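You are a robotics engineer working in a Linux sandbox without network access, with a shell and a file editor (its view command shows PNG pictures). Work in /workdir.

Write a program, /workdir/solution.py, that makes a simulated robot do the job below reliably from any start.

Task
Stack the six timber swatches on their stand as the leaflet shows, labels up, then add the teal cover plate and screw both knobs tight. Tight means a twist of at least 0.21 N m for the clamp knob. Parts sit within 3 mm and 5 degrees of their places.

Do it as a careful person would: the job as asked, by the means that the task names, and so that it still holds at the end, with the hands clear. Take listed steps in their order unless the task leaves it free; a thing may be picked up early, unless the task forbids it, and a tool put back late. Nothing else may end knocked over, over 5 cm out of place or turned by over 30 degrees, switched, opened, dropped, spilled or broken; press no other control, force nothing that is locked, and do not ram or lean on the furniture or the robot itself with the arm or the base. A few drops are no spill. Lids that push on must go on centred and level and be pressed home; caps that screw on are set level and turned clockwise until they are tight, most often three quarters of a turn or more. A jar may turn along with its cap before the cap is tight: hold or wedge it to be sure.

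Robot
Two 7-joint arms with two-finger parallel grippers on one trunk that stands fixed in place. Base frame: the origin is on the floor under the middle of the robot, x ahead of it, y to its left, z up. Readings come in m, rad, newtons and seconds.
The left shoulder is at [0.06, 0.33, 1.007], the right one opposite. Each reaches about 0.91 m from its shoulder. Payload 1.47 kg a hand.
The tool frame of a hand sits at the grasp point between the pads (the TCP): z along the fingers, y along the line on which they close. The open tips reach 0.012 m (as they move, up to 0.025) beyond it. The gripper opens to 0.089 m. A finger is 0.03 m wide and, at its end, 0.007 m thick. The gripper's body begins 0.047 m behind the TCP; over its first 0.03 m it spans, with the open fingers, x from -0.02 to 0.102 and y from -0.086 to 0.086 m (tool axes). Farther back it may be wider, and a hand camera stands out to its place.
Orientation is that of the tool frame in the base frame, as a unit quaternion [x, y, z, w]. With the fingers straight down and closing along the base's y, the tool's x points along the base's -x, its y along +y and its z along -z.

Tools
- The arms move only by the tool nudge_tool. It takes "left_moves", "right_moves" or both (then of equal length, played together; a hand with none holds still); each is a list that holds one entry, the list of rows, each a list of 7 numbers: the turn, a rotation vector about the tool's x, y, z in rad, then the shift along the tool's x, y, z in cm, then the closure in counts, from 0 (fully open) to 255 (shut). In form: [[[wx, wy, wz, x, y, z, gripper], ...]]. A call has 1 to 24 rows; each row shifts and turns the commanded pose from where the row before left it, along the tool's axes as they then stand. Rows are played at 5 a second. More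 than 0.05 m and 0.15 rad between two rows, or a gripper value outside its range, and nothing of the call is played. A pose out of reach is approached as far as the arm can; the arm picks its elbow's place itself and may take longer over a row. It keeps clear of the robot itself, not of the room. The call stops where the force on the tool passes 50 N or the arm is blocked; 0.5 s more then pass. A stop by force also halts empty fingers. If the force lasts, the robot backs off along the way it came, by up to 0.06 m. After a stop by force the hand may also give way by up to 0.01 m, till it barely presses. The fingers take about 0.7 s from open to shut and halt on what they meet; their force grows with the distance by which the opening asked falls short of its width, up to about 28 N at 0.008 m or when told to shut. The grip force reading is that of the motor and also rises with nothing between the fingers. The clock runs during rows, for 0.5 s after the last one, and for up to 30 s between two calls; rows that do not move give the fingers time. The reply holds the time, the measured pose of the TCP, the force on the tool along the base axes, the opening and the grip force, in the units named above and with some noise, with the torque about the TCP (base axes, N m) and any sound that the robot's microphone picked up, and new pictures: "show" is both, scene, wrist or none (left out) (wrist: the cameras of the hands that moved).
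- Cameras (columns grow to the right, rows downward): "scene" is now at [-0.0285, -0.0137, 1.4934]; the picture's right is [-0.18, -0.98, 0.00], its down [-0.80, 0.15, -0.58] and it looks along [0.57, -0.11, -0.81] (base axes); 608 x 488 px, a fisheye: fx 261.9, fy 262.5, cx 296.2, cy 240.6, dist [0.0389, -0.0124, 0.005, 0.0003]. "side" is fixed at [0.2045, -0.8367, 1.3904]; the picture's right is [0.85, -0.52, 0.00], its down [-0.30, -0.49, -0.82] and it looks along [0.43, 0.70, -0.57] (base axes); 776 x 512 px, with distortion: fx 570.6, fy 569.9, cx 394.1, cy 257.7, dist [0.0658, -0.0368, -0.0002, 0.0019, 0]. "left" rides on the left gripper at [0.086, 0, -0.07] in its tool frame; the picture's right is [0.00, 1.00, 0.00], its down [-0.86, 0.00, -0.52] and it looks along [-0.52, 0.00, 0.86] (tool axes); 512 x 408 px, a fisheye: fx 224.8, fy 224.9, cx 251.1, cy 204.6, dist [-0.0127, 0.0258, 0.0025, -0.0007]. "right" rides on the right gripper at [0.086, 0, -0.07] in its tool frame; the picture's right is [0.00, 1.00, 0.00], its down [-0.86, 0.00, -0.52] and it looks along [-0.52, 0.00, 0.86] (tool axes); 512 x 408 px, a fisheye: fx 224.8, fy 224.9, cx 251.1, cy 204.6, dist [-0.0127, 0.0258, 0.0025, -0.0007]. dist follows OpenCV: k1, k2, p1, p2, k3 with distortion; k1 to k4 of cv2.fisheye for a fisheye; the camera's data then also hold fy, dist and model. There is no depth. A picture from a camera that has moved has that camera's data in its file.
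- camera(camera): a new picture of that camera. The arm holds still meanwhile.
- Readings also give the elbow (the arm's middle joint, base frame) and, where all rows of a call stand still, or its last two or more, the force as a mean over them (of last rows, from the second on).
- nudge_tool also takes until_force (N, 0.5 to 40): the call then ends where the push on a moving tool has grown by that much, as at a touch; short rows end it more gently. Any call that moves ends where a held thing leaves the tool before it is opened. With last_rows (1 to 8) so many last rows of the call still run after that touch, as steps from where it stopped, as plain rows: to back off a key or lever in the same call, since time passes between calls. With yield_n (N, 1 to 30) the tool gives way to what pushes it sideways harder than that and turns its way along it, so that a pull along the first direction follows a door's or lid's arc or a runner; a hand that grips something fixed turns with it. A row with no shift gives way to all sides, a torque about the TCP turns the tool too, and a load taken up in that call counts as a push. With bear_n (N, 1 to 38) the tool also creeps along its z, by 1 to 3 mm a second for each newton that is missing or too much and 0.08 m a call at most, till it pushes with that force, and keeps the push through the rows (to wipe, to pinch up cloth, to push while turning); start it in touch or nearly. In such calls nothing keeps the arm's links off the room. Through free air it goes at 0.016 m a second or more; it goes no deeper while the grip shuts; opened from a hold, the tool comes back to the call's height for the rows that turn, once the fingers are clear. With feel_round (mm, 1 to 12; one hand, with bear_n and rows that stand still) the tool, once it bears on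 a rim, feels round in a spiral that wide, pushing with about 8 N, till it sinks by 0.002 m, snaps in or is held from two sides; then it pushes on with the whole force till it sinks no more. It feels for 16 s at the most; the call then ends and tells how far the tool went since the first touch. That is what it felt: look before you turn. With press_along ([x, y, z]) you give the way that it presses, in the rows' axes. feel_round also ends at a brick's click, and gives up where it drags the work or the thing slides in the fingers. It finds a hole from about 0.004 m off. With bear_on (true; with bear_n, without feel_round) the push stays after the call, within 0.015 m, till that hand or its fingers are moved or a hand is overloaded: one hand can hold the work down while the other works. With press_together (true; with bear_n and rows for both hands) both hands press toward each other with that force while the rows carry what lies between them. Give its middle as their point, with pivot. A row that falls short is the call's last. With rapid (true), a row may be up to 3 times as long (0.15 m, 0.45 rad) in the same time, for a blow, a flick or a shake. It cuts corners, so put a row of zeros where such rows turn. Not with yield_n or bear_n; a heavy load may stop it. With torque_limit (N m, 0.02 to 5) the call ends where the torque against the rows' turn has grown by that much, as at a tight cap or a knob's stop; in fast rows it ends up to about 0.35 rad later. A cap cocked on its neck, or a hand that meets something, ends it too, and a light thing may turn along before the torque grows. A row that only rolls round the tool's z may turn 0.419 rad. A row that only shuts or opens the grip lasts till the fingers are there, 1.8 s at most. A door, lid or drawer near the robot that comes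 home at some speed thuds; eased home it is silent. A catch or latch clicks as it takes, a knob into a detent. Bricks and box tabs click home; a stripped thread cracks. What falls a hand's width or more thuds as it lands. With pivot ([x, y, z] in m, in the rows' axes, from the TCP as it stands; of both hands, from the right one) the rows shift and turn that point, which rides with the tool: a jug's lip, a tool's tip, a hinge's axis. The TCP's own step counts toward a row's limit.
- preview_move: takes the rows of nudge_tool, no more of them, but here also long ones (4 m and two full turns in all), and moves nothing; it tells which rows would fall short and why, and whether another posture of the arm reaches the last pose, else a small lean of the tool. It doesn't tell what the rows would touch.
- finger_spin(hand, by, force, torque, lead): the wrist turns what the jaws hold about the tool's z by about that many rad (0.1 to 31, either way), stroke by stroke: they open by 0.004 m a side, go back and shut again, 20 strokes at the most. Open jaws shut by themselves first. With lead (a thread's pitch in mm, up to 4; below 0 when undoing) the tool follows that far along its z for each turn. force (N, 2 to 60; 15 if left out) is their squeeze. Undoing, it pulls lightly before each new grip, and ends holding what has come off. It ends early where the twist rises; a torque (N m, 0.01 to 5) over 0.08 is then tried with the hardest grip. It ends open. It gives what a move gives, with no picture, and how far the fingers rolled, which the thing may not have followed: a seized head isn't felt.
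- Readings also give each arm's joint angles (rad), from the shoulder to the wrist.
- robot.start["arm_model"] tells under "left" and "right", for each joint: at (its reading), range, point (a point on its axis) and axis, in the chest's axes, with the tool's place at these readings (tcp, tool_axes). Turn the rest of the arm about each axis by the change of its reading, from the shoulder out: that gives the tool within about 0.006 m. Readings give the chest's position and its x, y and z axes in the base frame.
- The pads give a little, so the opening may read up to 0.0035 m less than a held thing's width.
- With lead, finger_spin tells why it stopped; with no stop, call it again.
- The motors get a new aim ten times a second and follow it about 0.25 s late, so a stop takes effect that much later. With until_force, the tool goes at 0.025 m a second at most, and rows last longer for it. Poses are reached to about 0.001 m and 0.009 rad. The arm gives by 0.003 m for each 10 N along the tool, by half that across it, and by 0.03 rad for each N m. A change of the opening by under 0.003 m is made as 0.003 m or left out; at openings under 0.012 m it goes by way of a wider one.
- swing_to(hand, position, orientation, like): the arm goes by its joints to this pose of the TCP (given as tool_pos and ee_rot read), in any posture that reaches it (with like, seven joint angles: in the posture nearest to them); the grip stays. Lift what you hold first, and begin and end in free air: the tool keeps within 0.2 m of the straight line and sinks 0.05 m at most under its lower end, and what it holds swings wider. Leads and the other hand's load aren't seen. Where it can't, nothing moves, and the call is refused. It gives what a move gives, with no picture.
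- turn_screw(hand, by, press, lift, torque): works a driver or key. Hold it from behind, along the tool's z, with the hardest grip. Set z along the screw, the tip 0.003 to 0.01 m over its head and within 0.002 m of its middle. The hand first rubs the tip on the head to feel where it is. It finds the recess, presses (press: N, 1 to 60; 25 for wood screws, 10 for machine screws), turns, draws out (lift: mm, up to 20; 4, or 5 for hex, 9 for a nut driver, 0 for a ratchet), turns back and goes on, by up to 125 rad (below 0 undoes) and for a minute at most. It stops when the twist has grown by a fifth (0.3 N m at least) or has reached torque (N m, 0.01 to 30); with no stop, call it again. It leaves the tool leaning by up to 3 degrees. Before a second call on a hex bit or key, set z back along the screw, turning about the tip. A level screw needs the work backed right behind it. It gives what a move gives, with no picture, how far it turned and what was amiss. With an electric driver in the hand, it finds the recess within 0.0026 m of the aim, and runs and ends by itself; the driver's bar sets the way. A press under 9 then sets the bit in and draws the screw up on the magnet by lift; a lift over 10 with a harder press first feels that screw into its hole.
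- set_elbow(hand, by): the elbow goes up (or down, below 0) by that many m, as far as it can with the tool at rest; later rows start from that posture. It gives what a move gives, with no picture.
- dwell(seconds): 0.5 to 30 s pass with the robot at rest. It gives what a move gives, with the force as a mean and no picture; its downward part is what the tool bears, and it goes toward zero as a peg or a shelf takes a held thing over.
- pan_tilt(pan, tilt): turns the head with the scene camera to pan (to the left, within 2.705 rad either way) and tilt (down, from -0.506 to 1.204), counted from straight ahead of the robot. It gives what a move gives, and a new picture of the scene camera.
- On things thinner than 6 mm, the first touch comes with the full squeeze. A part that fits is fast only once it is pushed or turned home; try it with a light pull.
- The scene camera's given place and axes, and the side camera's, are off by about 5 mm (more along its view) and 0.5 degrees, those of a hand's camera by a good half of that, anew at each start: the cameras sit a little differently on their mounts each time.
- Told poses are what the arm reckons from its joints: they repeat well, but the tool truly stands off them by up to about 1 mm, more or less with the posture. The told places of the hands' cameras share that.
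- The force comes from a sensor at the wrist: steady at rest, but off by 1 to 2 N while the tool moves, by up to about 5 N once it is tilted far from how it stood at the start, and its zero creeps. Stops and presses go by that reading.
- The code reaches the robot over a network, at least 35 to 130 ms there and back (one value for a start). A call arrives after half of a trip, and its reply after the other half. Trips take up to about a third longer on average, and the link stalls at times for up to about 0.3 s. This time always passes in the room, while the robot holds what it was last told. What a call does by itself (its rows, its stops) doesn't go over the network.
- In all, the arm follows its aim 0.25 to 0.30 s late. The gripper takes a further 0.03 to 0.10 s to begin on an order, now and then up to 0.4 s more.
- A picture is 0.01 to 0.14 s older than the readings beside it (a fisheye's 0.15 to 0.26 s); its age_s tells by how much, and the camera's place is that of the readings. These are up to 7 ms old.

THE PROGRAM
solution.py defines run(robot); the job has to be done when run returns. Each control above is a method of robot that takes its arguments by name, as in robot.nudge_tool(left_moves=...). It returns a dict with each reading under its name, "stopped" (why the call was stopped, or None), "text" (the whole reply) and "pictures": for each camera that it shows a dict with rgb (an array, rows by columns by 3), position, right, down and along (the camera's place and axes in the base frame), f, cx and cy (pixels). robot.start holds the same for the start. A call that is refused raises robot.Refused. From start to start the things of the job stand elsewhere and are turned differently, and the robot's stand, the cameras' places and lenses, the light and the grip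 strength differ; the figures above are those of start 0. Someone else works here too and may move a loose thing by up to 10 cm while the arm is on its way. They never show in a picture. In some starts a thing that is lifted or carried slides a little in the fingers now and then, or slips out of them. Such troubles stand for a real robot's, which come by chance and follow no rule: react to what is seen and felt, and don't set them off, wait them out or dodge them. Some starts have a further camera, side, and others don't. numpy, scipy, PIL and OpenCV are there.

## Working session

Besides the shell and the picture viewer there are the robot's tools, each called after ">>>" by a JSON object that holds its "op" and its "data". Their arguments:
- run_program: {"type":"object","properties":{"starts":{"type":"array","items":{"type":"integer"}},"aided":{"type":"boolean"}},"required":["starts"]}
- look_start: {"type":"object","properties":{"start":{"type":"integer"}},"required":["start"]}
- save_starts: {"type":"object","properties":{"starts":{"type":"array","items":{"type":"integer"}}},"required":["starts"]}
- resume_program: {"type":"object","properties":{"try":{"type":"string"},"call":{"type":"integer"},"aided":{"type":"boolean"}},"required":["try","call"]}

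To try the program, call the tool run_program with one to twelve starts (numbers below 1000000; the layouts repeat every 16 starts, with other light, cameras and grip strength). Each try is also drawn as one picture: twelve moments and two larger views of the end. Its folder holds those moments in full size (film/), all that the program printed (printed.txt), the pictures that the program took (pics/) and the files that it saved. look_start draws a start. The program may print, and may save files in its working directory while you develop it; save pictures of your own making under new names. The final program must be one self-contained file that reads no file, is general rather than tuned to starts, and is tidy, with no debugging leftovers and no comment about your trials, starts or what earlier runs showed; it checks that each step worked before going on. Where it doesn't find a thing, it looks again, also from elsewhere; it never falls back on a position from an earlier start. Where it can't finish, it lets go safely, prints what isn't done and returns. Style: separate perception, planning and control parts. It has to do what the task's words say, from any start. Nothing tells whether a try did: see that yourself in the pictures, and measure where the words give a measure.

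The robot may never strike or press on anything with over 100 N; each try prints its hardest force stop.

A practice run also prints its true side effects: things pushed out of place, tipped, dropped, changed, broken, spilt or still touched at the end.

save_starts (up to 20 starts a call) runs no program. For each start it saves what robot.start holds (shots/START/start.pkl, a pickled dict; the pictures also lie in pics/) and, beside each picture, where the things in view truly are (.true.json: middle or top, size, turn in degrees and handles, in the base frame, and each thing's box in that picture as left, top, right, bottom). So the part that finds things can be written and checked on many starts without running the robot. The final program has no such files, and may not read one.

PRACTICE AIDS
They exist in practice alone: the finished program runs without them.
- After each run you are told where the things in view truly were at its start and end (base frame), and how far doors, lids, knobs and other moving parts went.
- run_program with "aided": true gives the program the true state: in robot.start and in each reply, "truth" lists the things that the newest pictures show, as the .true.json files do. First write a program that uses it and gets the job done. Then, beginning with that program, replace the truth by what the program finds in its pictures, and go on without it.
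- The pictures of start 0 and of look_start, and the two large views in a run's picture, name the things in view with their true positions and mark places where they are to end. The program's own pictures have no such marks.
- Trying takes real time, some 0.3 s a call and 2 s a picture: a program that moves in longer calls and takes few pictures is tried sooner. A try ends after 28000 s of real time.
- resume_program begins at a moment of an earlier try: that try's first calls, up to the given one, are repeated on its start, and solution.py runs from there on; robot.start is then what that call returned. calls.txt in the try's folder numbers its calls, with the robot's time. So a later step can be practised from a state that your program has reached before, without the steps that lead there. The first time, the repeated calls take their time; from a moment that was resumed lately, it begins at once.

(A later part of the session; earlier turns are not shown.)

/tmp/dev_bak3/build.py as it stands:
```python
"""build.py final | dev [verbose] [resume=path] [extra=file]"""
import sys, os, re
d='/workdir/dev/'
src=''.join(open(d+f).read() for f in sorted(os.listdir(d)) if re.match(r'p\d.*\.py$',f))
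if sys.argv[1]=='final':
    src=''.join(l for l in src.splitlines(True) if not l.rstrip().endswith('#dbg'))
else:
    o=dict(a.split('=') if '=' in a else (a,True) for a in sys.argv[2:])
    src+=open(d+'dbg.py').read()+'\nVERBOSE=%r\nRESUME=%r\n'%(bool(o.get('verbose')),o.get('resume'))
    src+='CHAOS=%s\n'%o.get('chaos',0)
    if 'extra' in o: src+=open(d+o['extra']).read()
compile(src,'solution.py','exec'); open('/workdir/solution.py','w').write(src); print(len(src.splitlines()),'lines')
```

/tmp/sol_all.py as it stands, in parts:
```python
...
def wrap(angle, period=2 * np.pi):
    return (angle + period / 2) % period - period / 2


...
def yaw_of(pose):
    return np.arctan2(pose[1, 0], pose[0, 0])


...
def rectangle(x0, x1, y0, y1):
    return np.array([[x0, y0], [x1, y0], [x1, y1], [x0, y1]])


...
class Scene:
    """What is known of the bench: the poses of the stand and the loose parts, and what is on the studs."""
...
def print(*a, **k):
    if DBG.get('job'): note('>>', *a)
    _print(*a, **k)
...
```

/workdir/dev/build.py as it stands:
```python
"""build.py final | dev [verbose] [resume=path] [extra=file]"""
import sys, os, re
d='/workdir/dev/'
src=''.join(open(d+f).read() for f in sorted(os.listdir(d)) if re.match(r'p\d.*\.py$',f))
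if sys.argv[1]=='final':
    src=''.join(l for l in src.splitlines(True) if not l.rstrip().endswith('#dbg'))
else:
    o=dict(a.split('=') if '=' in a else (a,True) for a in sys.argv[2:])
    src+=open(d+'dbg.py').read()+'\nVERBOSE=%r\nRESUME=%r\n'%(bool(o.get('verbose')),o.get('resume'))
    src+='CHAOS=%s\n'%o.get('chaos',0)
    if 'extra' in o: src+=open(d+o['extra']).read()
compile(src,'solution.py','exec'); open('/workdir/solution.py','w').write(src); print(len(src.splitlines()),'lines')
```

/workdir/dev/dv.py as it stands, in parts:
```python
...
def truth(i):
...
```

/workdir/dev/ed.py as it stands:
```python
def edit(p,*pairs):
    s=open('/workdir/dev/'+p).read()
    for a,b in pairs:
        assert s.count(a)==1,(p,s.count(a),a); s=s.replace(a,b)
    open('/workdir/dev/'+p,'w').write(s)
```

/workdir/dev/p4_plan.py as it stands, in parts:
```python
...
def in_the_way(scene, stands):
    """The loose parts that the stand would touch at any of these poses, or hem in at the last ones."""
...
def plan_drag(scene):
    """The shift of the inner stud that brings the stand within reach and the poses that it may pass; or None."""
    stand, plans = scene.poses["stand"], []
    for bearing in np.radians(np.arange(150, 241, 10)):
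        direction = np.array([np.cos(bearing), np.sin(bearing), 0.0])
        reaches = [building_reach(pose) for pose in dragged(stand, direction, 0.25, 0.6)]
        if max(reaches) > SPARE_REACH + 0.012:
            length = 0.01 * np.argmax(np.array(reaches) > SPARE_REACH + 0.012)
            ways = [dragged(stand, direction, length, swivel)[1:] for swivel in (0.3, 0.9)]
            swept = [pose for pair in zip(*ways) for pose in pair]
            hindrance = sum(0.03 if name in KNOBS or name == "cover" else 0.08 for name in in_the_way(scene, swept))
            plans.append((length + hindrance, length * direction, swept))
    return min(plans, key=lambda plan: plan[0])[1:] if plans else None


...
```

```bash
cd /workdir/dev; mkdir -p old7; cp p*.py old7/; cat > t41.py <<'EOF'
from dv import *
for s in range(16):
    sc=Scene(); sc.poses=truth(s); sc.outline=rectangle(.515,.96,-.7,.475)
    shift,swept=plan_drag(sc); home=sc.poses['stand']
    print(s, shift[:2].round(3), 'yaw %.0f'%np.degrees(yaw_of(home)), ['len %.3f turn %.0f'%((p-home)[:3,3]@home[:3,0], np.degrees(wrap(yaw_of(p)-yaw_of(home)))) for p in swept[-2:]], in_the_way(sc,swept))
EOF
head -20 dv.py; python t41.py
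python - <<'EOF'
from ed import edit
edit('p4_plan.py',("""            plans.append((length + hindrance, length * direction, swept))
""","""            lengthwise = abs((swept[-1] - stand)[:3, 3] @ stand[:3, 0])      # the push back cannot undo this
            plans.append((length + hindrance + 5 * max(lengthwise - 0.022, 0), length * direction, swept))
"""))
EOF
python build.py final; echo ----; python t41.py
```

```text
import pickle, json, glob, sys, os
src=''.join(open(f'/workdir/dev/{f}').read() for f in sorted(os.listdir('/workdir/dev')) if f[0]=='p' and f[1].isdigit() and f.endswith('.py'))
src+=open('/workdir/dev/dbg.py').read()
open('/tmp/sol_all.py','w').write(src)
exec(compile(src,'/tmp/sol_all.py','exec'))
np.set_printoptions(precision=4, suppress=True, linewidth=200)
def truth(i):
    th={}
    for f in glob.glob(f'/workdir/shots/{i%16}/pics/*.true.json'):
        for t in json.load(open(f))['things']: th[(t['name'],tuple(t['centre']))]=t
    out={}; k=0
    for key in sorted(th):
        t=th[key]; n=t['name'].split()[0]
        if n=='swatch': n='stand'
        if n=='clamp': n=KNOBS[k]; k+=1
        out[n]=level([*t['centre'][:2],.74+SHAPES[n].height],np.radians(t['yaw']))
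    return out
def load(run,side,mount=None):
    mount=np.zeros(6) if mount is None else mount
    vs=[]
0 [-0.049  0.009] yaw -88 ['len -0.011 turn 5', 'len -0.011 turn 14'] ['second knob', 'cover']
1 [-0.05  0.  ] yaw -88 ['len -0.002 turn 5', 'len -0.003 turn 14'] ['first knob', 'second knob', 'cover']
2 [-0.079  0.014] yaw -75 ['len -0.034 turn 7', 'len -0.036 turn 19'] ['second knob', 'cover']
3 [-0.066 -0.024] yaw -92 ['len 0.026 turn 6', 'len 0.024 turn 20'] ['second knob', 'cover']
4 [-0.11  0.  ] yaw -110 ['len 0.037 turn 10', 'len 0.033 turn 31'] ['first knob', 'second knob', 'cover']
5 [-0.11  0.  ] yaw -104 ['len 0.026 turn 10', 'len 0.022 turn 31'] ['first knob', 'second knob', 'cover']
6 [-0.079  0.014] yaw -81 ['len -0.026 turn 7', 'len -0.028 turn 20'] ['cover']
7 [-0.056 -0.021] yaw -82 ['len 0.012 turn 6', 'len 0.011 turn 17'] ['cover']
8 [-0.049 -0.009] yaw -90 ['len 0.009 turn 5', 'len 0.008 turn 14'] ['cover']
9 [-0.049  0.009] yaw -82 ['len -0.016 turn 5', 'len -0.016 turn 13'] ['cover']
10 [-0.047 -0.017] yaw -93 ['len 0.019 turn 4', 'len 0.019 turn 14'] ['second knob', 'cover']
11 [-0.09  0.  ] yaw -88 ['len -0.004 turn 9', 'len -0.006 turn 25'] ['second knob', 'cover']
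12 [-0.06  0.  ] yaw -79 ['len -0.012 turn 6', 'len -0.013 turn 16'] ['second knob', 'cover']
13 [-0.06  0.  ] yaw -80 ['len -0.011 turn 6', 'len -0.012 turn 17'] ['cover']
14 [-0.078 -0.045] yaw -89 ['len 0.043 turn 8', 'len 0.041 turn 25'] []
15 [-0.08  0.  ] yaw -96 ['len 0.008 turn 8', 'len 0.006 turn 23'] ['first knob', 'second knob']
2056 lines
----
0 [-0.049  0.009] yaw -88 ['len -0.011 turn 5', 'len -0.011 turn 14'] ['second knob', 'cover']
1 [-0.05  0.  ] yaw -88 ['len -0.002 turn 5', 'len -0.003 turn 14'] ['first knob', 'second knob', 'cover']
2 [-0.079 -0.014] yaw -75 ['len -0.007 turn 8', 'len -0.010 turn 22'] ['second knob', 'cover']
3 [-0.08  0.  ] yaw -92 ['len 0.002 turn 8', 'len 0.000 turn 23'] ['second knob', 'cover']
4 [-0.118  0.021] yaw -110 ['len 0.020 turn 12', 'len 0.015 turn 34'] ['first knob', 'second knob', 'cover']
5 [-0.11  0.  ] yaw -104 ['len 0.026 turn 10', 'len 0.022 turn 31'] ['first knob', 'second knob', 'cover']
6 [-0.07  0.  ] yaw -81 ['len -0.011 turn 7', 'len -0.013 turn 19'] ['second knob', 'cover']
7 [-0.056 -0.021] yaw -82 ['len 0.012 turn 6', 'len 0.011 turn 17'] ['cover']
8 [-0.049 -0.009] yaw -90 ['len 0.009 turn 5', 'len 0.008 turn 14'] ['cover']
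9 [-0.049  0.009] yaw -82 ['len -0.016 turn 5', 'len -0.016 turn 13'] ['cover']
10 [-0.047 -0.017] yaw -93 ['len 0.019 turn 4', 'len 0.019 turn 14'] ['second knob', 'cover']
11 [-0.09  0.  ] yaw -88 ['len -0.004 turn 9', 'len -0.006 turn 25'] ['second knob', 'cover']
12 [-0.06  0.  ] yaw -79 ['len -0.012 turn 6', 'len -0.013 turn 16'] ['second knob', 'cover']
13 [-0.06  0.  ] yaw -80 ['len -0.011 turn 6', 'len -0.012 turn 17'] ['cover']
14 [-0.1  0. ] yaw -89 ['len -0.002 turn 10', 'len -0.006 turn 28'] ['cover']
15 [-0.08  0.  ] yaw -96 ['len 0.008 turn 8', 'len 0.006 turn 23'] ['first knob', 'second knob']
```

```bash
cd /workdir/dev; timeout 550 python t7.py | tee /tmp/t7_after.txt | cut -c1-200; awk 'length>120' ../solution.py
```

```text
0 12.0s [-0.049  0.009] sec>r0 cov>r0 | tea>l12,0(0.61 0.07 55) oak>l0,0(0.62 0.09 19) lar>l12,0(0.61 0.10 -6)
1 14.9s [-0.05  0.  ] fir>r0 sec>r0 cov>r0 | ipe>r0,0(0.75 -0.41 1) tea>l0,0(0.60 0.12 -73) ced>r0,0(0.71 -0.51 9) oak>l0,0(0.58 0.12 -68) lar>l12,0(0.61 0.10 -3)
2 12.7s [-0.079 -0.014] sec>r0 cov>r0 | tea>l0,0(0.61 0.11 -70) oak>l0,0(0.60 0.11 -56) lar>l0,0(0.62 0.09 7)
3 18.3s [-0.08  0.  ] sec>r0 cov>r0 | tea>l12,25(0.56 0.09 88) ced>r12,0(0.71 -0.51 1) oak>l0,0(0.58 0.12 68) lar>l0,0(0.58 0.12 -67)
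4 23.4s [-0.118  0.021] fir>r0 sec>r0 cov>r0 | ipe>r12,0(0.75 -0.44 -29) tea>l0,0(0.57 0.05 86) oak>l0,0(0.58 0.11 -67) lar>l0,0(0.61 0.10 6)
5 23.8s [-0.11  0.  ] fir>r0 sec>r0 cov>r0 | tea>l0,0(0.60 0.07 69) oak>l0,0(0.58 0.12 71) lar>l12,0(0.62 0.09 11)
6 14.0s [-0.07  0.  ] sec>r0 cov>r0 | tea>l0,0(0.56 0.04 92) ced>r12,0(0.72 -0.51 42) oak>l0,0(0.56 0.06 87) lar>l0,0(0.61 0.10 12)
7 9.9s [-0.056 -0.021] cov>r0 | tea>l0,0(0.57 0.04 92) oak>l0,0(0.62 0.09 9) lar>l0,0(0.61 0.10 4)
8 8.4s [-0.049 -0.009] cov>r0 | tea>l0,0(0.60 0.12 -67) oak>l12,0(0.58 0.12 68) lar>l0,0(0.61 0.10 13)
9 9.0s [-0.049  0.009] cov>r0 | tea>l0,0(0.60 0.11 -67) oak>l12,0(0.62 0.07 18) lar>l0,0(0.61 0.10 0)
10 15.0s [-0.047 -0.017] sec>r0 cov>r0 | tea>l0,0(0.57 0.10 -86) ced>r24,0(0.71 -0.51 -16) oak>l0,0(0.57 0.10 -90) lar>l0,0(0.62 0.09 -2)
11 17.5s [-0.09  0.  ] sec>r0 cov>r0 | tea>l12,0(0.56 0.04 92) oak>l0,0(0.62 0.07 19) lar>l0,0(0.61 0.10 6)
12 14.7s [-0.06  0.  ] sec>r0 cov>r0 | tea>l0,0(0.56 0.10 90) ced>r12,0(0.71 -0.51 -28) oak>l0,0(0.56 0.15 -93) lar>l0,0(0.61 0.10 9)
13 11.1s [-0.06  0.  ] cov>r0 | tea>l0,0(0.61 0.10 -67) oak>l0,0(0.62 0.09 12) lar>l0,0(0.62 0.09 4) pin>r0,25(0.73 -0.34 1)
14 19.9s [-0.1  0. ] cov>r0 | tea>r12,0(0.72 -0.39 0) ced>r0,0(0.71 -0.50 3) oak>r36,-50(0.71 -0.40 10) lar>l0,0(0.61 0.10 8)
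15 11.3s [-0.08  0.  ] fir>r0 sec>r0 | tea>r12,0(0.68 -0.39 -6) ced>r12,0(0.71 -0.51 0) oak>l0,0(0.62 0.07 12) lar>l0,0(0.61 0.10 0)
```

>>> {"op": "run_program", "data": {"starts": [514,515,516,518,510], "aided": true}}

```text
start 514: the program ran to its end; ended at 1351 s after 591 calls; force stops 0; side effects: none; picture: runs/036_start514/film.png
truly, at the start (base frame, m): swatch stand middle [0.776, -0.113, 0.793], turned -75.0 degrees; ipe swatch middle [0.753, -0.405, 0.746], turned -2.0 degrees; teak swatch middle [0.666, 0.093, 0.746], turned 5.0 degrees; cedar swatch middle [0.649, -0.518, 0.746], turned 6.0 degrees; oak swatch middle [0.752, 0.295, 0.746], turned -26.0 degrees; larch swatch middle [0.741, 0.183, 0.746], turned 7.0 degrees; pine swatch middle [0.678, -0.313, 0.746], turned 7.0 degrees; cover plate middle [0.581, -0.054, 0.744], turned -91.0 degrees; clamp knob middle [0.647, -0.153, 0.748], turned -78.0 degrees; clamp knob middle [0.61, -0.235, 0.748], turned -92.0 degrees
truly, at the end (base frame, m): swatch stand middle [0.765, -0.095, 0.793], turned -77.0 degrees; ipe swatch middle [0.765, -0.092, 0.759], turned -77.0 degrees; teak swatch middle [0.763, -0.083, 0.771], turned -77.0 degrees; cedar swatch middle [0.761, -0.074, 0.783], turned -76.0 degrees; oak swatch middle [0.759, -0.064, 0.795], turned -77.0 degrees; larch swatch middle [0.756, -0.054, 0.807], turned -77.0 degrees; pine swatch middle [0.754, -0.044, 0.819], turned -76.0 degrees; cover plate middle [0.752, -0.035, 0.829], turned -76.0 degrees; clamp knob middle [0.745, -0.007, 0.841], turned -177.0 degrees; clamp knob middle [0.758, -0.062, 0.841], turned 117.0 degrees
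Setback: the larch slipped out of the fingers.
Setback: the cover slipped out of the fingers.
Setback: the cover is not where it was.
Setback: the cover is not where it was.
The first knob took a twist of 0.28 N m.
The second knob took a twist of 0.32 N m.
The stack is built and both knobs are tight.

start 515: the program ran to its end; ended at 1333 s after 586 calls; force stops 0; side effects: none; picture: runs/036_start515/film.png
truly, at the start (base frame, m): swatch stand middle [0.751, -0.092, 0.793], turned -92.0 degrees; ipe swatch middle [0.753, -0.4, 0.746], turned -1.0 degrees; teak swatch middle [0.718, 0.084, 0.746], turned -2.0 degrees; cedar swatch middle [0.742, -0.528, 0.746], turned 1.0 degrees; oak swatch middle [0.635, 0.283, 0.746], turned 23.0 degrees; larch swatch middle [0.73, 0.18, 0.746], turned -7.0 degrees; pine swatch middle [0.73, -0.29, 0.746], turned 29.0 degrees; cover plate middle [0.611, -0.016, 0.744], turned -78.0 degrees; clamp knob middle [0.652, -0.162, 0.748], turned -58.0 degrees; clamp knob middle [0.549, -0.114, 0.748], turned -99.0 degrees
truly, at the end (base frame, m): swatch stand middle [0.744, -0.082, 0.793], turned -94.0 degrees; ipe swatch middle [0.744, -0.08, 0.759], turned -94.0 degrees; teak swatch middle [0.745, -0.07, 0.771], turned -94.0 degrees; cedar swatch middle [0.746, -0.06, 0.783], turned -94.0 degrees; oak swatch middle [0.746, -0.05, 0.795], turned -94.0 degrees; larch swatch middle [0.747, -0.041, 0.807], turned -94.0 degrees; pine swatch middle [0.747, -0.03, 0.819], turned -94.0 degrees; cover plate middle [0.748, -0.021, 0.829], turned 86.0 degrees; clamp knob middle [0.749, 0.008, 0.841], turned 148.0 degrees; clamp knob middle [0.746, -0.048, 0.841], turned 10.0 degrees
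Setback: the ipe slipped out of the fingers.
Setback: the pine slipped out of the fingers.
The first knob took a twist of 0.30 N m.
The second knob took a twist of 0.29 N m.
The stack is built and both knobs are tight.

start 516: the program ran to its end; ended at 1369 s after 582 calls; force stops 0; side effects: none; picture: runs/036_start516/film.png
truly, at the start (base frame, m): swatch stand middle [0.772, -0.126, 0.793], turned -110.0 degrees; ipe swatch middle [0.768, -0.408, 0.746], turned 1.0 degrees; teak swatch middle [0.71, 0.081, 0.746], turned 11.0 degrees; cedar swatch middle [0.713, -0.526, 0.746], turned -17.0 degrees; oak swatch middle [0.698, 0.296, 0.746], turned 8.0 degrees; larch swatch middle [0.68, 0.197, 0.746], turned 6.0 degrees; pine swatch middle [0.661, -0.31, 0.746], turned -9.0 degrees; cover plate middle [0.631, -0.048, 0.744], turned -95.0 degrees; clamp knob middle [0.63, -0.148, 0.748], turned -86.0 degrees; clamp knob middle [0.642, -0.221, 0.748], turned -118.0 degrees
truly, at the end (base frame, m): swatch stand middle [0.763, -0.132, 0.793], turned -111.0 degrees; ipe swatch middle [0.764, -0.13, 0.759], turned -111.0 degrees; teak swatch middle [0.766, -0.121, 0.771], turned -112.0 degrees; cedar swatch middle [0.771, -0.111, 0.783], turned -111.0 degrees; oak swatch middle [0.775, -0.102, 0.795], turned -111.0 degrees; larch swatch middle [0.778, -0.093, 0.807], turned -110.0 degrees; pine swatch middle [0.782, -0.084, 0.819], turned -111.0 degrees; cover plate middle [0.785, -0.074, 0.829], turned -111.0 degrees; clamp knob middle [0.795, -0.048, 0.841], turned 173.0 degrees; clamp knob middle [0.775, -0.1, 0.841], turned 80.0 degrees
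The first knob took a twist of 0.28 N m.
The second knob took a twist of 0.30 N m.
The stack is built and both knobs are tight.

start 518: the program ran to its end; ended at 1252 s after 529 calls; force stops 0; side effects: none; picture: runs/036_start518/film.png
truly, at the start (base frame, m): swatch stand middle [0.765, -0.106, 0.793], turned -81.0 degrees; ipe swatch middle [0.712, -0.395, 0.746], turned 5.0 degrees; teak swatch middle [0.652, 0.095, 0.746], turned 2.0 degrees; cedar swatch middle [0.747, -0.519, 0.746], turned 12.0 degrees; oak swatch middle [0.728, 0.28, 0.746], turned 12.0 degrees; larch swatch middle [0.654, 0.184, 0.746], turned -3.0 degrees; pine swatch middle [0.661, -0.302, 0.746], turned 9.0 degrees; cover plate middle [0.62, -0.013, 0.744], turned -82.0 degrees; clamp knob middle [0.604, -0.161, 0.748], turned -102.0 degrees; clamp knob middle [0.651, -0.228, 0.748], turned -97.0 degrees
truly, at the end (base frame, m): swatch stand middle [0.755, -0.098, 0.793], turned -84.0 degrees; ipe swatch middle [0.755, -0.096, 0.759], turned -85.0 degrees; teak swatch middle [0.754, -0.087, 0.771], turned -84.0 degrees; cedar swatch middle [0.754, -0.077, 0.783], turned -84.0 degrees; oak swatch middle [0.752, -0.066, 0.795], turned -84.0 degrees; larch swatch middle [0.752, -0.056, 0.807], turned -85.0 degrees; pine swatch middle [0.75, -0.047, 0.819], turned -84.0 degrees; cover plate middle [0.75, -0.036, 0.829], turned 95.0 degrees; clamp knob middle [0.752, -0.064, 0.841], turned 13.0 degrees; clamp knob middle [0.747, -0.008, 0.841], turned 148.0 degrees
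The first knob took a twist of 0.29 N m.
The second knob took a twist of 0.28 N m.
The stack is built and both knobs are tight.

start 510: the program ran to its end; ended at 1274 s after 586 calls; force stops 0; side effects: none; picture: runs/036_start510/film.png
truly, at the start (base frame, m): swatch stand middle [0.787, -0.105, 0.793], turned -89.0 degrees; ipe swatch middle [0.666, -0.404, 0.746], turned 5.0 degrees; teak swatch middle [0.664, 0.081, 0.746], turned 0.0 degrees; cedar swatch middle [0.747, -0.496, 0.746], turned 3.0 degrees; oak swatch middle [0.677, 0.288, 0.746], turned 25.0 degrees; larch swatch middle [0.625, 0.159, 0.746], turned -7.0 degrees; pine swatch middle [0.614, -0.304, 0.746], turned -15.0 degrees; cover plate middle [0.589, -0.027, 0.744], turned -104.0 degrees; clamp knob middle [0.604, -0.146, 0.748], turned -110.0 degrees; clamp knob middle [0.572, -0.223, 0.748], turned -67.0 degrees
truly, at the end (base frame, m): swatch stand middle [0.779, -0.114, 0.793], turned -90.0 degrees; ipe swatch middle [0.779, -0.113, 0.759], turned -90.0 degrees; teak swatch middle [0.779, -0.103, 0.771], turned -90.0 degrees; cedar swatch middle [0.78, -0.092, 0.783], turned -90.0 degrees; oak swatch middle [0.78, -0.083, 0.795], turned -90.0 degrees; larch swatch middle [0.78, -0.073, 0.807], turned -90.0 degrees; pine swatch middle [0.78, -0.062, 0.819], turned -90.0 degrees; cover plate middle [0.779, -0.053, 0.829], turned -90.0 degrees; clamp knob middle [0.779, -0.024, 0.841], turned 35.0 degrees; clamp knob middle [0.779, -0.08, 0.841], turned 158.0 degrees
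Setback: the fingers missed the teak.
Setback: the larch slipped out of the fingers.
Setback: the cover slipped out of the fingers.
The first knob took a twist of 0.28 N m.
The second knob took a twist of 0.26 N m.
The stack is built and both knobs are tight.
```

```bash
cd /workdir/dev; python build.py final; md5sum ../solution.py; cp ../solution.py /workdir/dev/final_a.txt; python -m pyflakes ../solution.py 2>&1 | head
```

```text
2056 lines
08fb098547d6a35c7ef3c04d7ceb68a4  ../solution.py
python3.13: No module named pyflakes
```

>>> {"op": "run_program", "data": {"starts": [600,601,602,603,604,605,606,607,608,609,610,611]}}

```text
start 600: the program ran to its end; ended at 1232 s after 545 calls; force stops 0; side effects: none; picture: runs/037_start600/film.png
truly, at the start (base frame, m): swatch stand middle [0.733, -0.104, 0.793], turned -90.0 degrees; ipe swatch middle [0.72, -0.383, 0.746], turned -1.0 degrees; teak swatch middle [0.67, 0.096, 0.746], turned -7.0 degrees; cedar swatch middle [0.633, -0.494, 0.746], turned -3.0 degrees; oak swatch middle [0.783, 0.277, 0.746], turned 8.0 degrees; larch swatch middle [0.729, 0.175, 0.746], turned -2.0 degrees; pine swatch middle [0.644, -0.295, 0.746], turned -1.0 degrees; cover plate middle [0.605, -0.045, 0.744], turned -83.0 degrees; clamp knob middle [0.604, -0.137, 0.748], turned -118.0 degrees; clamp knob middle [0.565, -0.201, 0.748], turned -99.0 degrees
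truly, at the end (base frame, m): swatch stand middle [0.726, -0.107, 0.793], turned -91.0 degrees; ipe swatch middle [0.726, -0.106, 0.759], turned -91.0 degrees; teak swatch middle [0.726, -0.096, 0.771], turned -91.0 degrees; cedar swatch middle [0.726, -0.085, 0.783], turned -91.0 degrees; oak swatch middle [0.726, -0.076, 0.795], turned -91.0 degrees; larch swatch middle [0.726, -0.066, 0.807], turned -91.0 degrees; pine swatch middle [0.726, -0.056, 0.819], turned -91.0 degrees; cover plate middle [0.727, -0.046, 0.828], turned -91.0 degrees; clamp knob middle [0.727, -0.017, 0.841], turned -2.0 degrees; clamp knob middle [0.726, -0.073, 0.841], turned 88.0 degrees
Setback: the teak slipped out of the fingers.
The first knob took a twist of 0.30 N m.
The second knob took a twist of 0.29 N m.
The stack is built and both knobs are tight.

start 601: the program ran to its end; ended at 1184 s after 528 calls; force stops 0; side effects: none; picture: runs/037_start601/film.png
truly, at the start (base frame, m): swatch stand middle [0.748, -0.13, 0.793], turned -82.0 degrees; ipe swatch middle [0.723, -0.397, 0.746], turned -5.0 degrees; teak swatch middle [0.67, 0.093, 0.746], turned 8.0 degrees; cedar swatch middle [0.682, -0.508, 0.746], turned 17.0 degrees; oak swatch middle [0.769, 0.288, 0.746], turned 33.0 degrees; larch swatch middle [0.738, 0.18, 0.746], turned 0.0 degrees; pine swatch middle [0.739, -0.311, 0.746], turned -1.0 degrees; cover plate middle [0.59, -0.053, 0.744], turned -88.0 degrees; clamp knob middle [0.59, -0.16, 0.748], turned -112.0 degrees; clamp knob middle [0.622, -0.228, 0.748], turned -78.0 degrees
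truly, at the end (base frame, m): swatch stand middle [0.743, -0.134, 0.793], turned -84.0 degrees; ipe swatch middle [0.743, -0.131, 0.759], turned -83.0 degrees; teak swatch middle [0.742, -0.122, 0.771], turned -84.0 degrees; cedar swatch middle [0.741, -0.112, 0.783], turned -83.0 degrees; oak swatch middle [0.74, -0.102, 0.795], turned -84.0 degrees; larch swatch middle [0.738, -0.092, 0.807], turned -84.0 degrees; pine swatch middle [0.738, -0.083, 0.819], turned -84.0 degrees; cover plate middle [0.736, -0.072, 0.829], turned 96.0 degrees; clamp knob middle [0.733, -0.044, 0.841], turned 27.0 degrees; clamp knob middle [0.739, -0.1, 0.841], turned -164.0 degrees
The first knob took a twist of 0.29 N m.
The second knob took a twist of 0.31 N m.
The stack is built and both knobs are tight.

start 602: the program ran to its end; ended at 1252 s after 528 calls; force stops 0; side effects: none; picture: runs/037_start602/film.png
truly, at the start (base frame, m): swatch stand middle [0.735, -0.116, 0.793], turned -93.0 degrees; ipe swatch middle [0.675, -0.4, 0.746], turned -6.0 degrees; teak swatch middle [0.696, 0.076, 0.746], turned 4.0 degrees; cedar swatch middle [0.816, -0.518, 0.746], turned -16.0 degrees; oak swatch middle [0.698, 0.282, 0.746], turned -30.0 degrees; larch swatch middle [0.688, 0.158, 0.746], turned -2.0 degrees; pine swatch middle [0.641, -0.307, 0.746], turned 5.0 degrees; cover plate middle [0.59, -0.065, 0.744], turned -103.0 degrees; clamp knob middle [0.644, -0.153, 0.748], turned -103.0 degrees; clamp knob middle [0.571, -0.216, 0.748], turned -75.0 degrees
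truly, at the end (base frame, m): swatch stand middle [0.728, -0.128, 0.793], turned -92.0 degrees; ipe swatch middle [0.729, -0.127, 0.759], turned -92.0 degrees; teak swatch middle [0.728, -0.117, 0.771], turned -92.0 degrees; cedar swatch middle [0.728, -0.106, 0.783], turned -93.0 degrees; oak swatch middle [0.73, -0.097, 0.795], turned -92.0 degrees; larch swatch middle [0.73, -0.086, 0.807], turned -92.0 degrees; pine swatch middle [0.731, -0.076, 0.819], turned -92.0 degrees; cover plate middle [0.731, -0.067, 0.829], turned 88.0 degrees; clamp knob middle [0.731, -0.038, 0.841], turned 113.0 degrees; clamp knob middle [0.729, -0.094, 0.841], turned 105.0 degrees
The first knob took a twist of 0.28 N m.
The second knob took a twist of 0.29 N m.
The stack is built and both knobs are tight.

start 603: the program ran to its end; ended at 1213 s after 514 calls; force stops 0; side effects: none; picture: runs/037_start603/film.png
truly, at the start (base frame, m): swatch stand middle [0.787, -0.126, 0.793], turned -88.0 degrees; ipe swatch middle [0.745, -0.395, 0.746], turned 1.0 degrees; teak swatch middle [0.722, 0.065, 0.746], turned 2.0 degrees; cedar swatch middle [0.709, -0.487, 0.746], turned 4.0 degrees; oak swatch middle [0.752, 0.282, 0.746], turned 19.0 degrees; larch swatch middle [0.666, 0.175, 0.746], turned 6.0 degrees; pine swatch middle [0.725, -0.315, 0.746], turned 3.0 degrees; cover plate middle [0.677, -0.062, 0.744], turned -84.0 degrees; clamp knob middle [0.604, -0.156, 0.748], turned -91.0 degrees; clamp knob middle [0.652, -0.231, 0.748], turned -62.0 degrees
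truly, at the end (base frame, m): swatch stand middle [0.779, -0.127, 0.793], turned -89.0 degrees; ipe swatch middle [0.779, -0.126, 0.759], turned -89.0 degrees; teak swatch middle [0.779, -0.116, 0.771], turned -87.0 degrees; cedar swatch middle [0.778, -0.106, 0.783], turned -89.0 degrees; oak swatch middle [0.778, -0.096, 0.795], turned -89.0 degrees; larch swatch middle [0.778, -0.086, 0.807], turned -89.0 degrees; pine swatch middle [0.777, -0.076, 0.819], turned -89.0 degrees; cover plate middle [0.777, -0.066, 0.829], turned 91.0 degrees; clamp knob middle [0.776, -0.037, 0.841], turned -153.0 degrees; clamp knob middle [0.778, -0.093, 0.841], turned -65.0 degrees
The first knob took a twist of 0.29 N m.
Setback: the fingers missed the second knob.
The second knob took a twist of 0.28 N m.
The stack is built and both knobs are tight.

start 604: the program ran to its end; ended at 1169 s after 512 calls; force stops 0; side effects: none; picture: runs/037_start604/film.png
truly, at the start (base frame, m): swatch stand middle [0.756, -0.101, 0.793], turned -79.0 degrees; ipe swatch middle [0.668, -0.405, 0.746], turned 4.0 degrees; teak swatch middle [0.66, 0.102, 0.746], turned 0.0 degrees; cedar swatch middle [0.745, -0.524, 0.746], turned -28.0 degrees; oak swatch middle [0.723, 0.287, 0.746], turned -18.0 degrees; larch swatch middle [0.687, 0.186, 0.746], turned 9.0 degrees; pine swatch middle [0.731, -0.311, 0.746], turned 21.0 degrees; cover plate middle [0.602, -0.018, 0.744], turned -99.0 degrees; clamp knob middle [0.65, -0.148, 0.748], turned -87.0 degrees; clamp knob middle [0.618, -0.209, 0.748], turned -103.0 degrees
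truly, at the end (base frame, m): swatch stand middle [0.748, -0.092, 0.793], turned -80.0 degrees; ipe swatch middle [0.748, -0.09, 0.759], turned -80.0 degrees; teak swatch middle [0.746, -0.081, 0.771], turned -80.0 degrees; cedar swatch middle [0.744, -0.071, 0.783], turned -80.0 degrees; oak swatch middle [0.742, -0.06, 0.795], turned -80.0 degrees; larch swatch middle [0.74, -0.05, 0.807], turned -80.0 degrees; pine swatch middle [0.739, -0.041, 0.819], turned -80.0 degrees; cover plate middle [0.737, -0.031, 0.828], turned 100.0 degrees; clamp knob middle [0.732, -0.003, 0.841], turned 106.0 degrees; clamp knob middle [0.742, -0.058, 0.841], turned 143.0 degrees
Setback: the fingers missed the teak.
The first knob took a twist of 0.29 N m.
The second knob took a twist of 0.29 N m.
The stack is built and both knobs are tight.

start 605: the program ran to its end; ended at 1202 s after 512 calls; force stops 0; side effects: none; picture: runs/037_start605/film.png
truly, at the start (base frame, m): swatch stand middle [0.768, -0.136, 0.793], turned -80.0 degrees; ipe swatch middle [0.712, -0.381, 0.746], turned -2.0 degrees; teak swatch middle [0.662, 0.095, 0.746], turned -7.0 degrees; cedar swatch middle [0.664, -0.513, 0.746], turned -3.0 degrees; oak swatch middle [0.678, 0.274, 0.746], turned 12.0 degrees; larch swatch middle [0.732, 0.18, 0.746], turned 4.0 degrees; pine swatch middle [0.733, -0.31, 0.746], turned 1.0 degrees; cover plate middle [0.621, -0.049, 0.744], turned -82.0 degrees; clamp knob middle [0.603, -0.139, 0.748], turned -68.0 degrees; clamp knob middle [0.606, -0.232, 0.748], turned -56.0 degrees
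truly, at the end (base frame, m): swatch stand middle [0.761, -0.125, 0.793], turned -80.0 degrees; ipe swatch middle [0.761, -0.124, 0.759], turned -80.0 degrees; teak swatch middle [0.759, -0.114, 0.771], turned -80.0 degrees; cedar swatch middle [0.757, -0.104, 0.783], turned -80.0 degrees; oak swatch middle [0.756, -0.094, 0.795], turned -80.0 degrees; larch swatch middle [0.753, -0.084, 0.807], turned -80.0 degrees; pine swatch middle [0.751, -0.075, 0.818], turned -79.0 degrees; cover plate middle [0.749, -0.065, 0.828], turned 100.0 degrees; clamp knob middle [0.745, -0.037, 0.841], turned -140.0 degrees; clamp knob middle [0.755, -0.092, 0.841], turned 134.0 degrees
The first knob took a twist of 0.31 N m.
The second knob took a twist of 0.29 N m.
The stack is built and both knobs are tight.

start 606: the program ran to its end; ended at 1242 s after 547 calls; force stops 0; side effects: none; picture: runs/037_start606/film.png
truly, at the start (base frame, m): swatch stand middle [0.787, -0.105, 0.793], turned -89.0 degrees; ipe swatch middle [0.666, -0.404, 0.746], turned 5.0 degrees; teak swatch middle [0.664, 0.081, 0.746], turned 0.0 degrees; cedar swatch middle [0.747, -0.496, 0.746], turned 3.0 degrees; oak swatch middle [0.677, 0.288, 0.746], turned 25.0 degrees; larch swatch middle [0.625, 0.159, 0.746], turned -7.0 degrees; pine swatch middle [0.614, -0.304, 0.746], turned -15.0 degrees; cover plate middle [0.589, -0.027, 0.744], turned -104.0 degrees; clamp knob middle [0.604, -0.146, 0.748], turned -110.0 degrees; clamp knob middle [0.572, -0.223, 0.748], turned -67.0 degrees
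truly, at the end (base frame, m): swatch stand middle [0.776, -0.104, 0.793], turned -90.0 degrees; ipe swatch middle [0.777, -0.101, 0.759], turned -90.0 degrees; teak swatch middle [0.776, -0.092, 0.771], turned -91.0 degrees; cedar swatch middle [0.776, -0.082, 0.783], turned -90.0 degrees; oak swatch middle [0.776, -0.072, 0.795], turned -90.0 degrees; larch swatch middle [0.777, -0.062, 0.807], turned -90.0 degrees; pine swatch middle [0.775, -0.052, 0.819], turned -90.0 degrees; cover plate middle [0.776, -0.043, 0.829], turned 90.0 degrees; clamp knob middle [0.776, -0.014, 0.841], turned -31.0 degrees; clamp knob middle [0.776, -0.07, 0.841], turned -122.0 degrees
The first knob took a twist of 0.28 N m.
Setback: the fingers missed the second knob.
The second knob took a twist of 0.28 N m.
The stack is built and both knobs are tight.

start 607: the program ran to its end; ended at 1239 s after 561 calls; force stops 0; side effects: none; picture: runs/037_start607/film.png
truly, at the start (base frame, m): swatch stand middle [0.761, -0.128, 0.793], turned -96.0 degrees; ipe swatch middle [0.666, -0.398, 0.746], turned -7.0 degrees; teak swatch middle [0.68, 0.085, 0.746], turned -6.0 degrees; cedar swatch middle [0.747, -0.53, 0.746], turned 0.0 degrees; oak swatch middle [0.708, 0.289, 0.746], turned -3.0 degrees; larch swatch middle [0.653, 0.163, 0.746], turned 0.0 degrees; pine swatch middle [0.711, -0.298, 0.746], turned -1.0 degrees; cover plate middle [0.572, -0.108, 0.744], turned -88.0 degrees; clamp knob middle [0.642, -0.13, 0.748], turned -62.0 degrees; clamp knob middle [0.648, -0.215, 0.748], turned -78.0 degrees
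truly, at the end (base frame, m): swatch stand middle [0.754, -0.126, 0.793], turned -97.0 degrees; ipe swatch middle [0.755, -0.125, 0.759], turned -97.0 degrees; teak swatch middle [0.756, -0.115, 0.771], turned -97.0 degrees; cedar swatch middle [0.757, -0.105, 0.783], turned -97.0 degrees; oak swatch middle [0.758, -0.095, 0.795], turned -97.0 degrees; larch swatch middle [0.76, -0.085, 0.807], turned -97.0 degrees; pine swatch middle [0.761, -0.075, 0.819], turned -97.0 degrees; cover plate middle [0.761, -0.065, 0.829], turned 83.0 degrees; clamp knob middle [0.759, -0.092, 0.841], turned 132.0 degrees; clamp knob middle [0.766, -0.037, 0.841], turned 142.0 degrees
The first knob took a twist of 0.30 N m.
The second knob took a twist of 0.34 N m.
The stack is built and both knobs are tight.

start 608: the program ran to its end; ended at 1415 s after 659 calls; force stops 0; side effects: none; picture: runs/037_start608/film.png
truly, at the start (base frame, m): swatch stand middle [0.74, -0.137, 0.793], turned -88.0 degrees; ipe swatch middle [0.718, -0.402, 0.746], turned 5.0 degrees; teak swatch middle [0.738, 0.084, 0.746], turned -5.0 degrees; cedar swatch middle [0.716, -0.503, 0.746], turned -16.0 degrees; oak swatch middle [0.678, 0.28, 0.746], turned 19.0 degrees; larch swatch middle [0.773, 0.178, 0.746], turned -6.0 degrees; pine swatch middle [0.698, -0.314, 0.746], turned -2.0 degrees; cover plate middle [0.622, -0.04, 0.744], turned -91.0 degrees; clamp knob middle [0.629, -0.156, 0.748], turned -95.0 degrees; clamp knob middle [0.6, -0.235, 0.748], turned -107.0 degrees
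truly, at the end (base frame, m): swatch stand middle [0.733, -0.127, 0.793], turned -88.0 degrees; ipe swatch middle [0.732, -0.126, 0.759], turned -88.0 degrees; teak swatch middle [0.733, -0.116, 0.771], turned -88.0 degrees; cedar swatch middle [0.732, -0.105, 0.783], turned -88.0 degrees; oak swatch middle [0.732, -0.096, 0.795], turned -88.0 degrees; larch swatch middle [0.731, -0.085, 0.806], turned -88.0 degrees; pine swatch middle [0.731, -0.075, 0.818], turned -88.0 degrees; cover plate middle [0.731, -0.066, 0.828], turned -88.0 degrees; clamp knob middle [0.73, -0.037, 0.841], turned 76.0 degrees; clamp knob middle [0.732, -0.093, 0.841], turned 101.0 degrees
Setback: the fingers missed the ipe.
Setback: the teak slipped out of the fingers.
Setback: the larch slipped out of the fingers.
Setback: the cover slipped out of the fingers.
Setback: the cover slipped out of the fingers.
The first knob took a twist of 0.31 N m.
The second knob took a twist of 0.29 N m.
The stack is built and both knobs are tight.

start 609: the program ran to its end; ended at 1292 s after 578 calls; force stops 0; side effects: none; picture: runs/037_start609/film.png
truly, at the start (base frame, m): swatch stand middle [0.734, -0.115, 0.793], turned -88.0 degrees; ipe swatch middle [0.761, -0.411, 0.746], turned 1.0 degrees; teak swatch middle [0.647, 0.1, 0.746], turned 2.0 degrees; cedar swatch middle [0.74, -0.507, 0.746], turned -6.0 degrees; oak swatch middle [0.658, 0.287, 0.746], turned -8.0 degrees; larch swatch middle [0.777, 0.181, 0.746], turned -3.0 degrees; pine swatch middle [0.642, -0.305, 0.746], turned 4.0 degrees; cover plate middle [0.583, -0.053, 0.744], turned -86.0 degrees; clamp knob middle [0.619, -0.139, 0.748], turned -99.0 degrees; clamp knob middle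 [0.64, -0.211, 0.748], turned -65.0 degrees
truly, at the end (base frame, m): swatch stand middle [0.723, -0.111, 0.793], turned -89.0 degrees; ipe swatch middle [0.722, -0.11, 0.759], turned -89.0 degrees; teak swatch middle [0.722, -0.1, 0.771], turned -89.0 degrees; cedar swatch middle [0.723, -0.089, 0.783], turned -89.0 degrees; oak swatch middle [0.723, -0.079, 0.795], turned -89.0 degrees; larch swatch middle [0.723, -0.069, 0.807], turned -89.0 degrees; pine swatch middle [0.722, -0.059, 0.818], turned -90.0 degrees; cover plate middle [0.722, -0.05, 0.828], turned 91.0 degrees; clamp knob middle [0.722, -0.021, 0.841], turned 78.0 degrees; clamp knob middle [0.722, -0.077, 0.841], turned 115.0 degrees
The first knob took a twist of 0.29 N m.
The second knob took a twist of 0.29 N m.
The stack is built and both knobs are tight.

start 610: the program ran to its end; ended at 1295 s after 587 calls; force stops 0; side effects: none; picture: runs/037_start610/film.png
truly, at the start (base frame, m): swatch stand middle [0.776, -0.113, 0.793], turned -75.0 degrees; ipe swatch middle [0.753, -0.405, 0.746], turned -2.0 degrees; teak swatch middle [0.666, 0.093, 0.746], turned 5.0 degrees; cedar swatch middle [0.649, -0.518, 0.746], turned 6.0 degrees; oak swatch middle [0.752, 0.295, 0.746], turned -26.0 degrees; larch swatch middle [0.741, 0.183, 0.746], turned 7.0 degrees; pine swatch middle [0.678, -0.313, 0.746], turned 7.0 degrees; cover plate middle [0.581, -0.054, 0.744], turned -91.0 degrees; clamp knob middle [0.647, -0.153, 0.748], turned -78.0 degrees; clamp knob middle [0.61, -0.235, 0.748], turned -92.0 degrees
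truly, at the end (base frame, m): swatch stand middle [0.764, -0.093, 0.793], turned -74.0 degrees; ipe swatch middle [0.763, -0.09, 0.759], turned -74.0 degrees; teak swatch middle [0.761, -0.081, 0.771], turned -74.0 degrees; cedar swatch middle [0.758, -0.071, 0.783], turned -74.0 degrees; oak swatch middle [0.755, -0.062, 0.795], turned -74.0 degrees; larch swatch middle [0.752, -0.052, 0.807], turned -74.0 degrees; pine swatch middle [0.749, -0.043, 0.819], turned -74.0 degrees; cover plate middle [0.747, -0.034, 0.829], turned -75.0 degrees; clamp knob middle [0.739, -0.006, 0.841], turned 175.0 degrees; clamp knob middle [0.754, -0.06, 0.841], turned 170.0 degrees
Setback: the teak has shifted in the fingers.
Setback: the teak slipped out of the fingers.
The first knob took a twist of 0.29 N m.
The second knob took a twist of 0.32 N m.
The stack is built and both knobs are tight.

start 611: the program ran to its end; ended at 1407 s after 621 calls; force stops 0; side effects: none; picture: runs/037_start611/film.png
truly, at the start (base frame, m): swatch stand middle [0.751, -0.092, 0.793], turned -92.0 degrees; ipe swatch middle [0.753, -0.4, 0.746], turned -1.0 degrees; teak swatch middle [0.718, 0.084, 0.746], turned -2.0 degrees; cedar swatch middle [0.742, -0.528, 0.746], turned 1.0 degrees; oak swatch middle [0.635, 0.283, 0.746], turned 23.0 degrees; larch swatch middle [0.73, 0.18, 0.746], turned -7.0 degrees; pine swatch middle [0.73, -0.29, 0.746], turned 29.0 degrees; cover plate middle [0.611, -0.016, 0.744], turned -78.0 degrees; clamp knob middle [0.652, -0.162, 0.748], turned -58.0 degrees; clamp knob middle [0.549, -0.114, 0.748], turned -99.0 degrees
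truly, at the end (base frame, m): swatch stand middle [0.746, -0.087, 0.793], turned -92.0 degrees; ipe swatch middle [0.746, -0.085, 0.759], turned -92.0 degrees; teak swatch middle [0.746, -0.075, 0.771], turned -93.0 degrees; cedar swatch middle [0.747, -0.065, 0.783], turned -93.0 degrees; oak swatch middle [0.747, -0.055, 0.795], turned -92.0 degrees; larch swatch middle [0.747, -0.044, 0.807], turned -91.0 degrees; pine swatch middle [0.748, -0.035, 0.819], turned -92.0 degrees; cover plate middle [0.748, -0.026, 0.829], turned -92.0 degrees; clamp knob middle [0.749, 0.003, 0.841], turned 117.0 degrees; clamp knob middle [0.747, -0.053, 0.841], turned 102.0 degrees
Setback: the cover slipped out of the fingers.
Setback: the cover slipped out of the fingers.
Setback: the oak slipped out of the fingers.
Setback: the larch slipped out of the fingers.
Setback: the cover slipped out of the fingers.
The first knob took a twist of 0.28 N m.
The second knob took a twist of 0.33 N m.
The stack is built and both knobs are tight.
```

View /workdir/runs/037_start608/film.png

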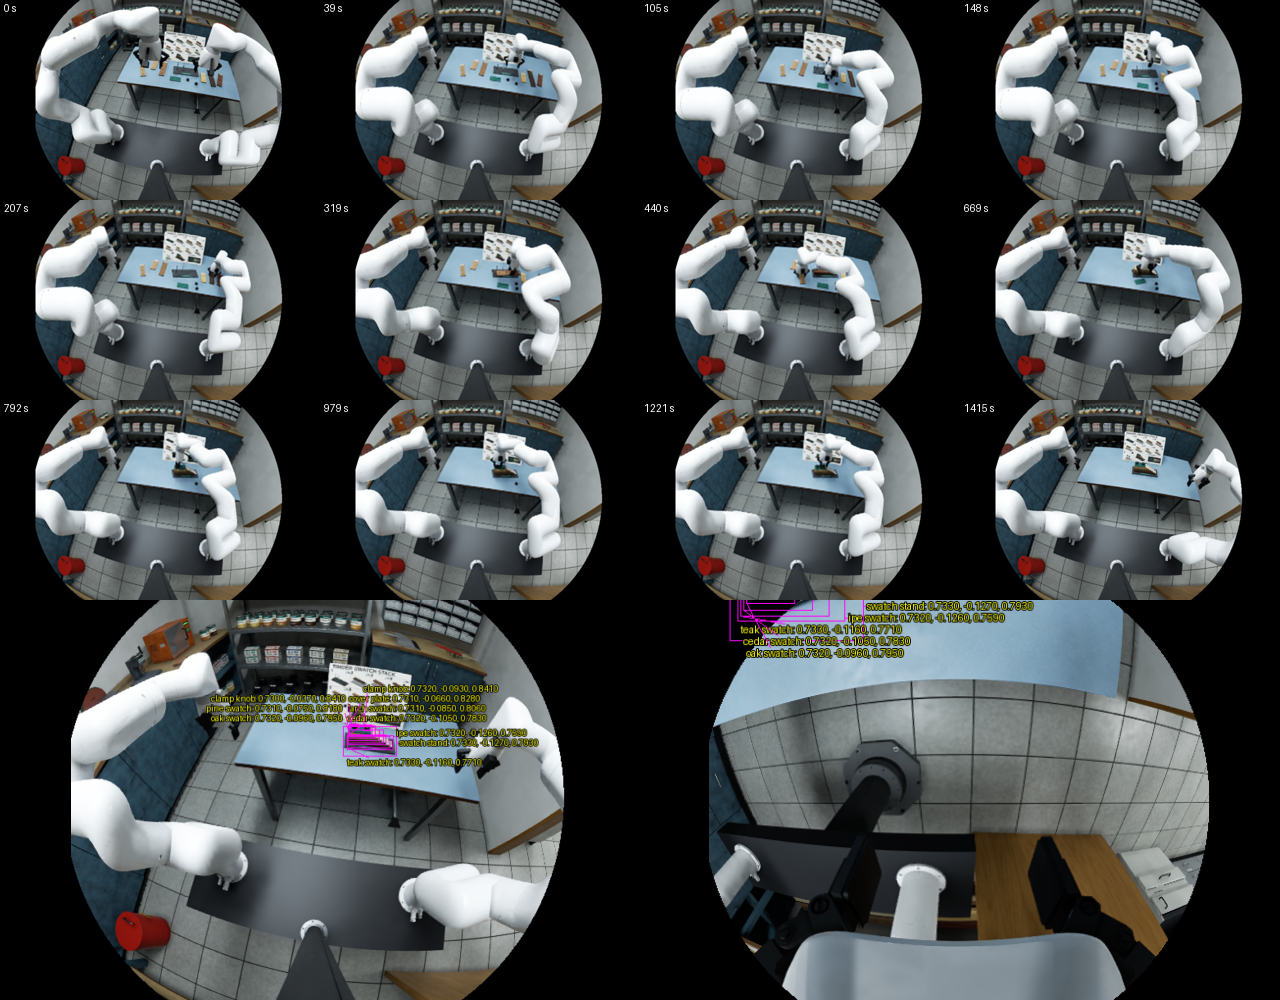

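```bash
cd /workdir; ls runs/037_start608 runs/037_start608/film; ls runs/037_start608/pics | tail -6; cat runs/037_start608/printed.txt | head -20; tail -5 runs/037_start608/calls.txt | cut -c1-200; grep -n "def picview" -A25 dev/dv.py
```

```text
runs/037_start608:
calls.txt
film
film.png
pics
printed.txt
solution.py

runs/037_start608/film:
00_0s.png
01_39s.png
02_105s.png
03_148s.png
04_207s.png
05_319s.png
06_440s.png
07_669s.png
08_792s.png
09_979s.png
10_1221s.png
11_1415s.png
707_right.json
707_right.png
716_right.json
716_right.png
718_right.json
718_right.png
Setback: the fingers missed the ipe.
Setback: the teak slipped out of the fingers.
Setback: the larch slipped out of the fingers.
Setback: the cover slipped out of the fingers.
Setback: the cover slipped out of the fingers.
The first knob took a twist of 0.31 N m.
The second knob took a twist of 0.29 N m.
The stack is built and both knobs are tight.
655 1405.5 s nudge_tool
656 1406.5 s nudge_tool
657 1409.8 s nudge_tool
658 1410.8 s nudge_tool
659 1414.7 s nudge_tool
46:def picview(run,n,side,mount=None,gap=FULL_GAP):
47-    f=f'/workdir/runs/{run}/pics/{n:03d}_{side}'
48-    p=json.load(open(f+'.json')); p['rgb']=cv2.imread(f+'.png')[...,::-1]
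49-    v=View(p,np.eye(4),gap,np.zeros(6) if mount is None else mount); v.tool=v.told@inverse(CAM); return v
50-def picnums(run,side): return [int(os.path.basename(f).split('_')[0]) for f in sorted(glob.glob(f'/workdir/runs/{run}/pics/*_{side}.png'))][1:]
```

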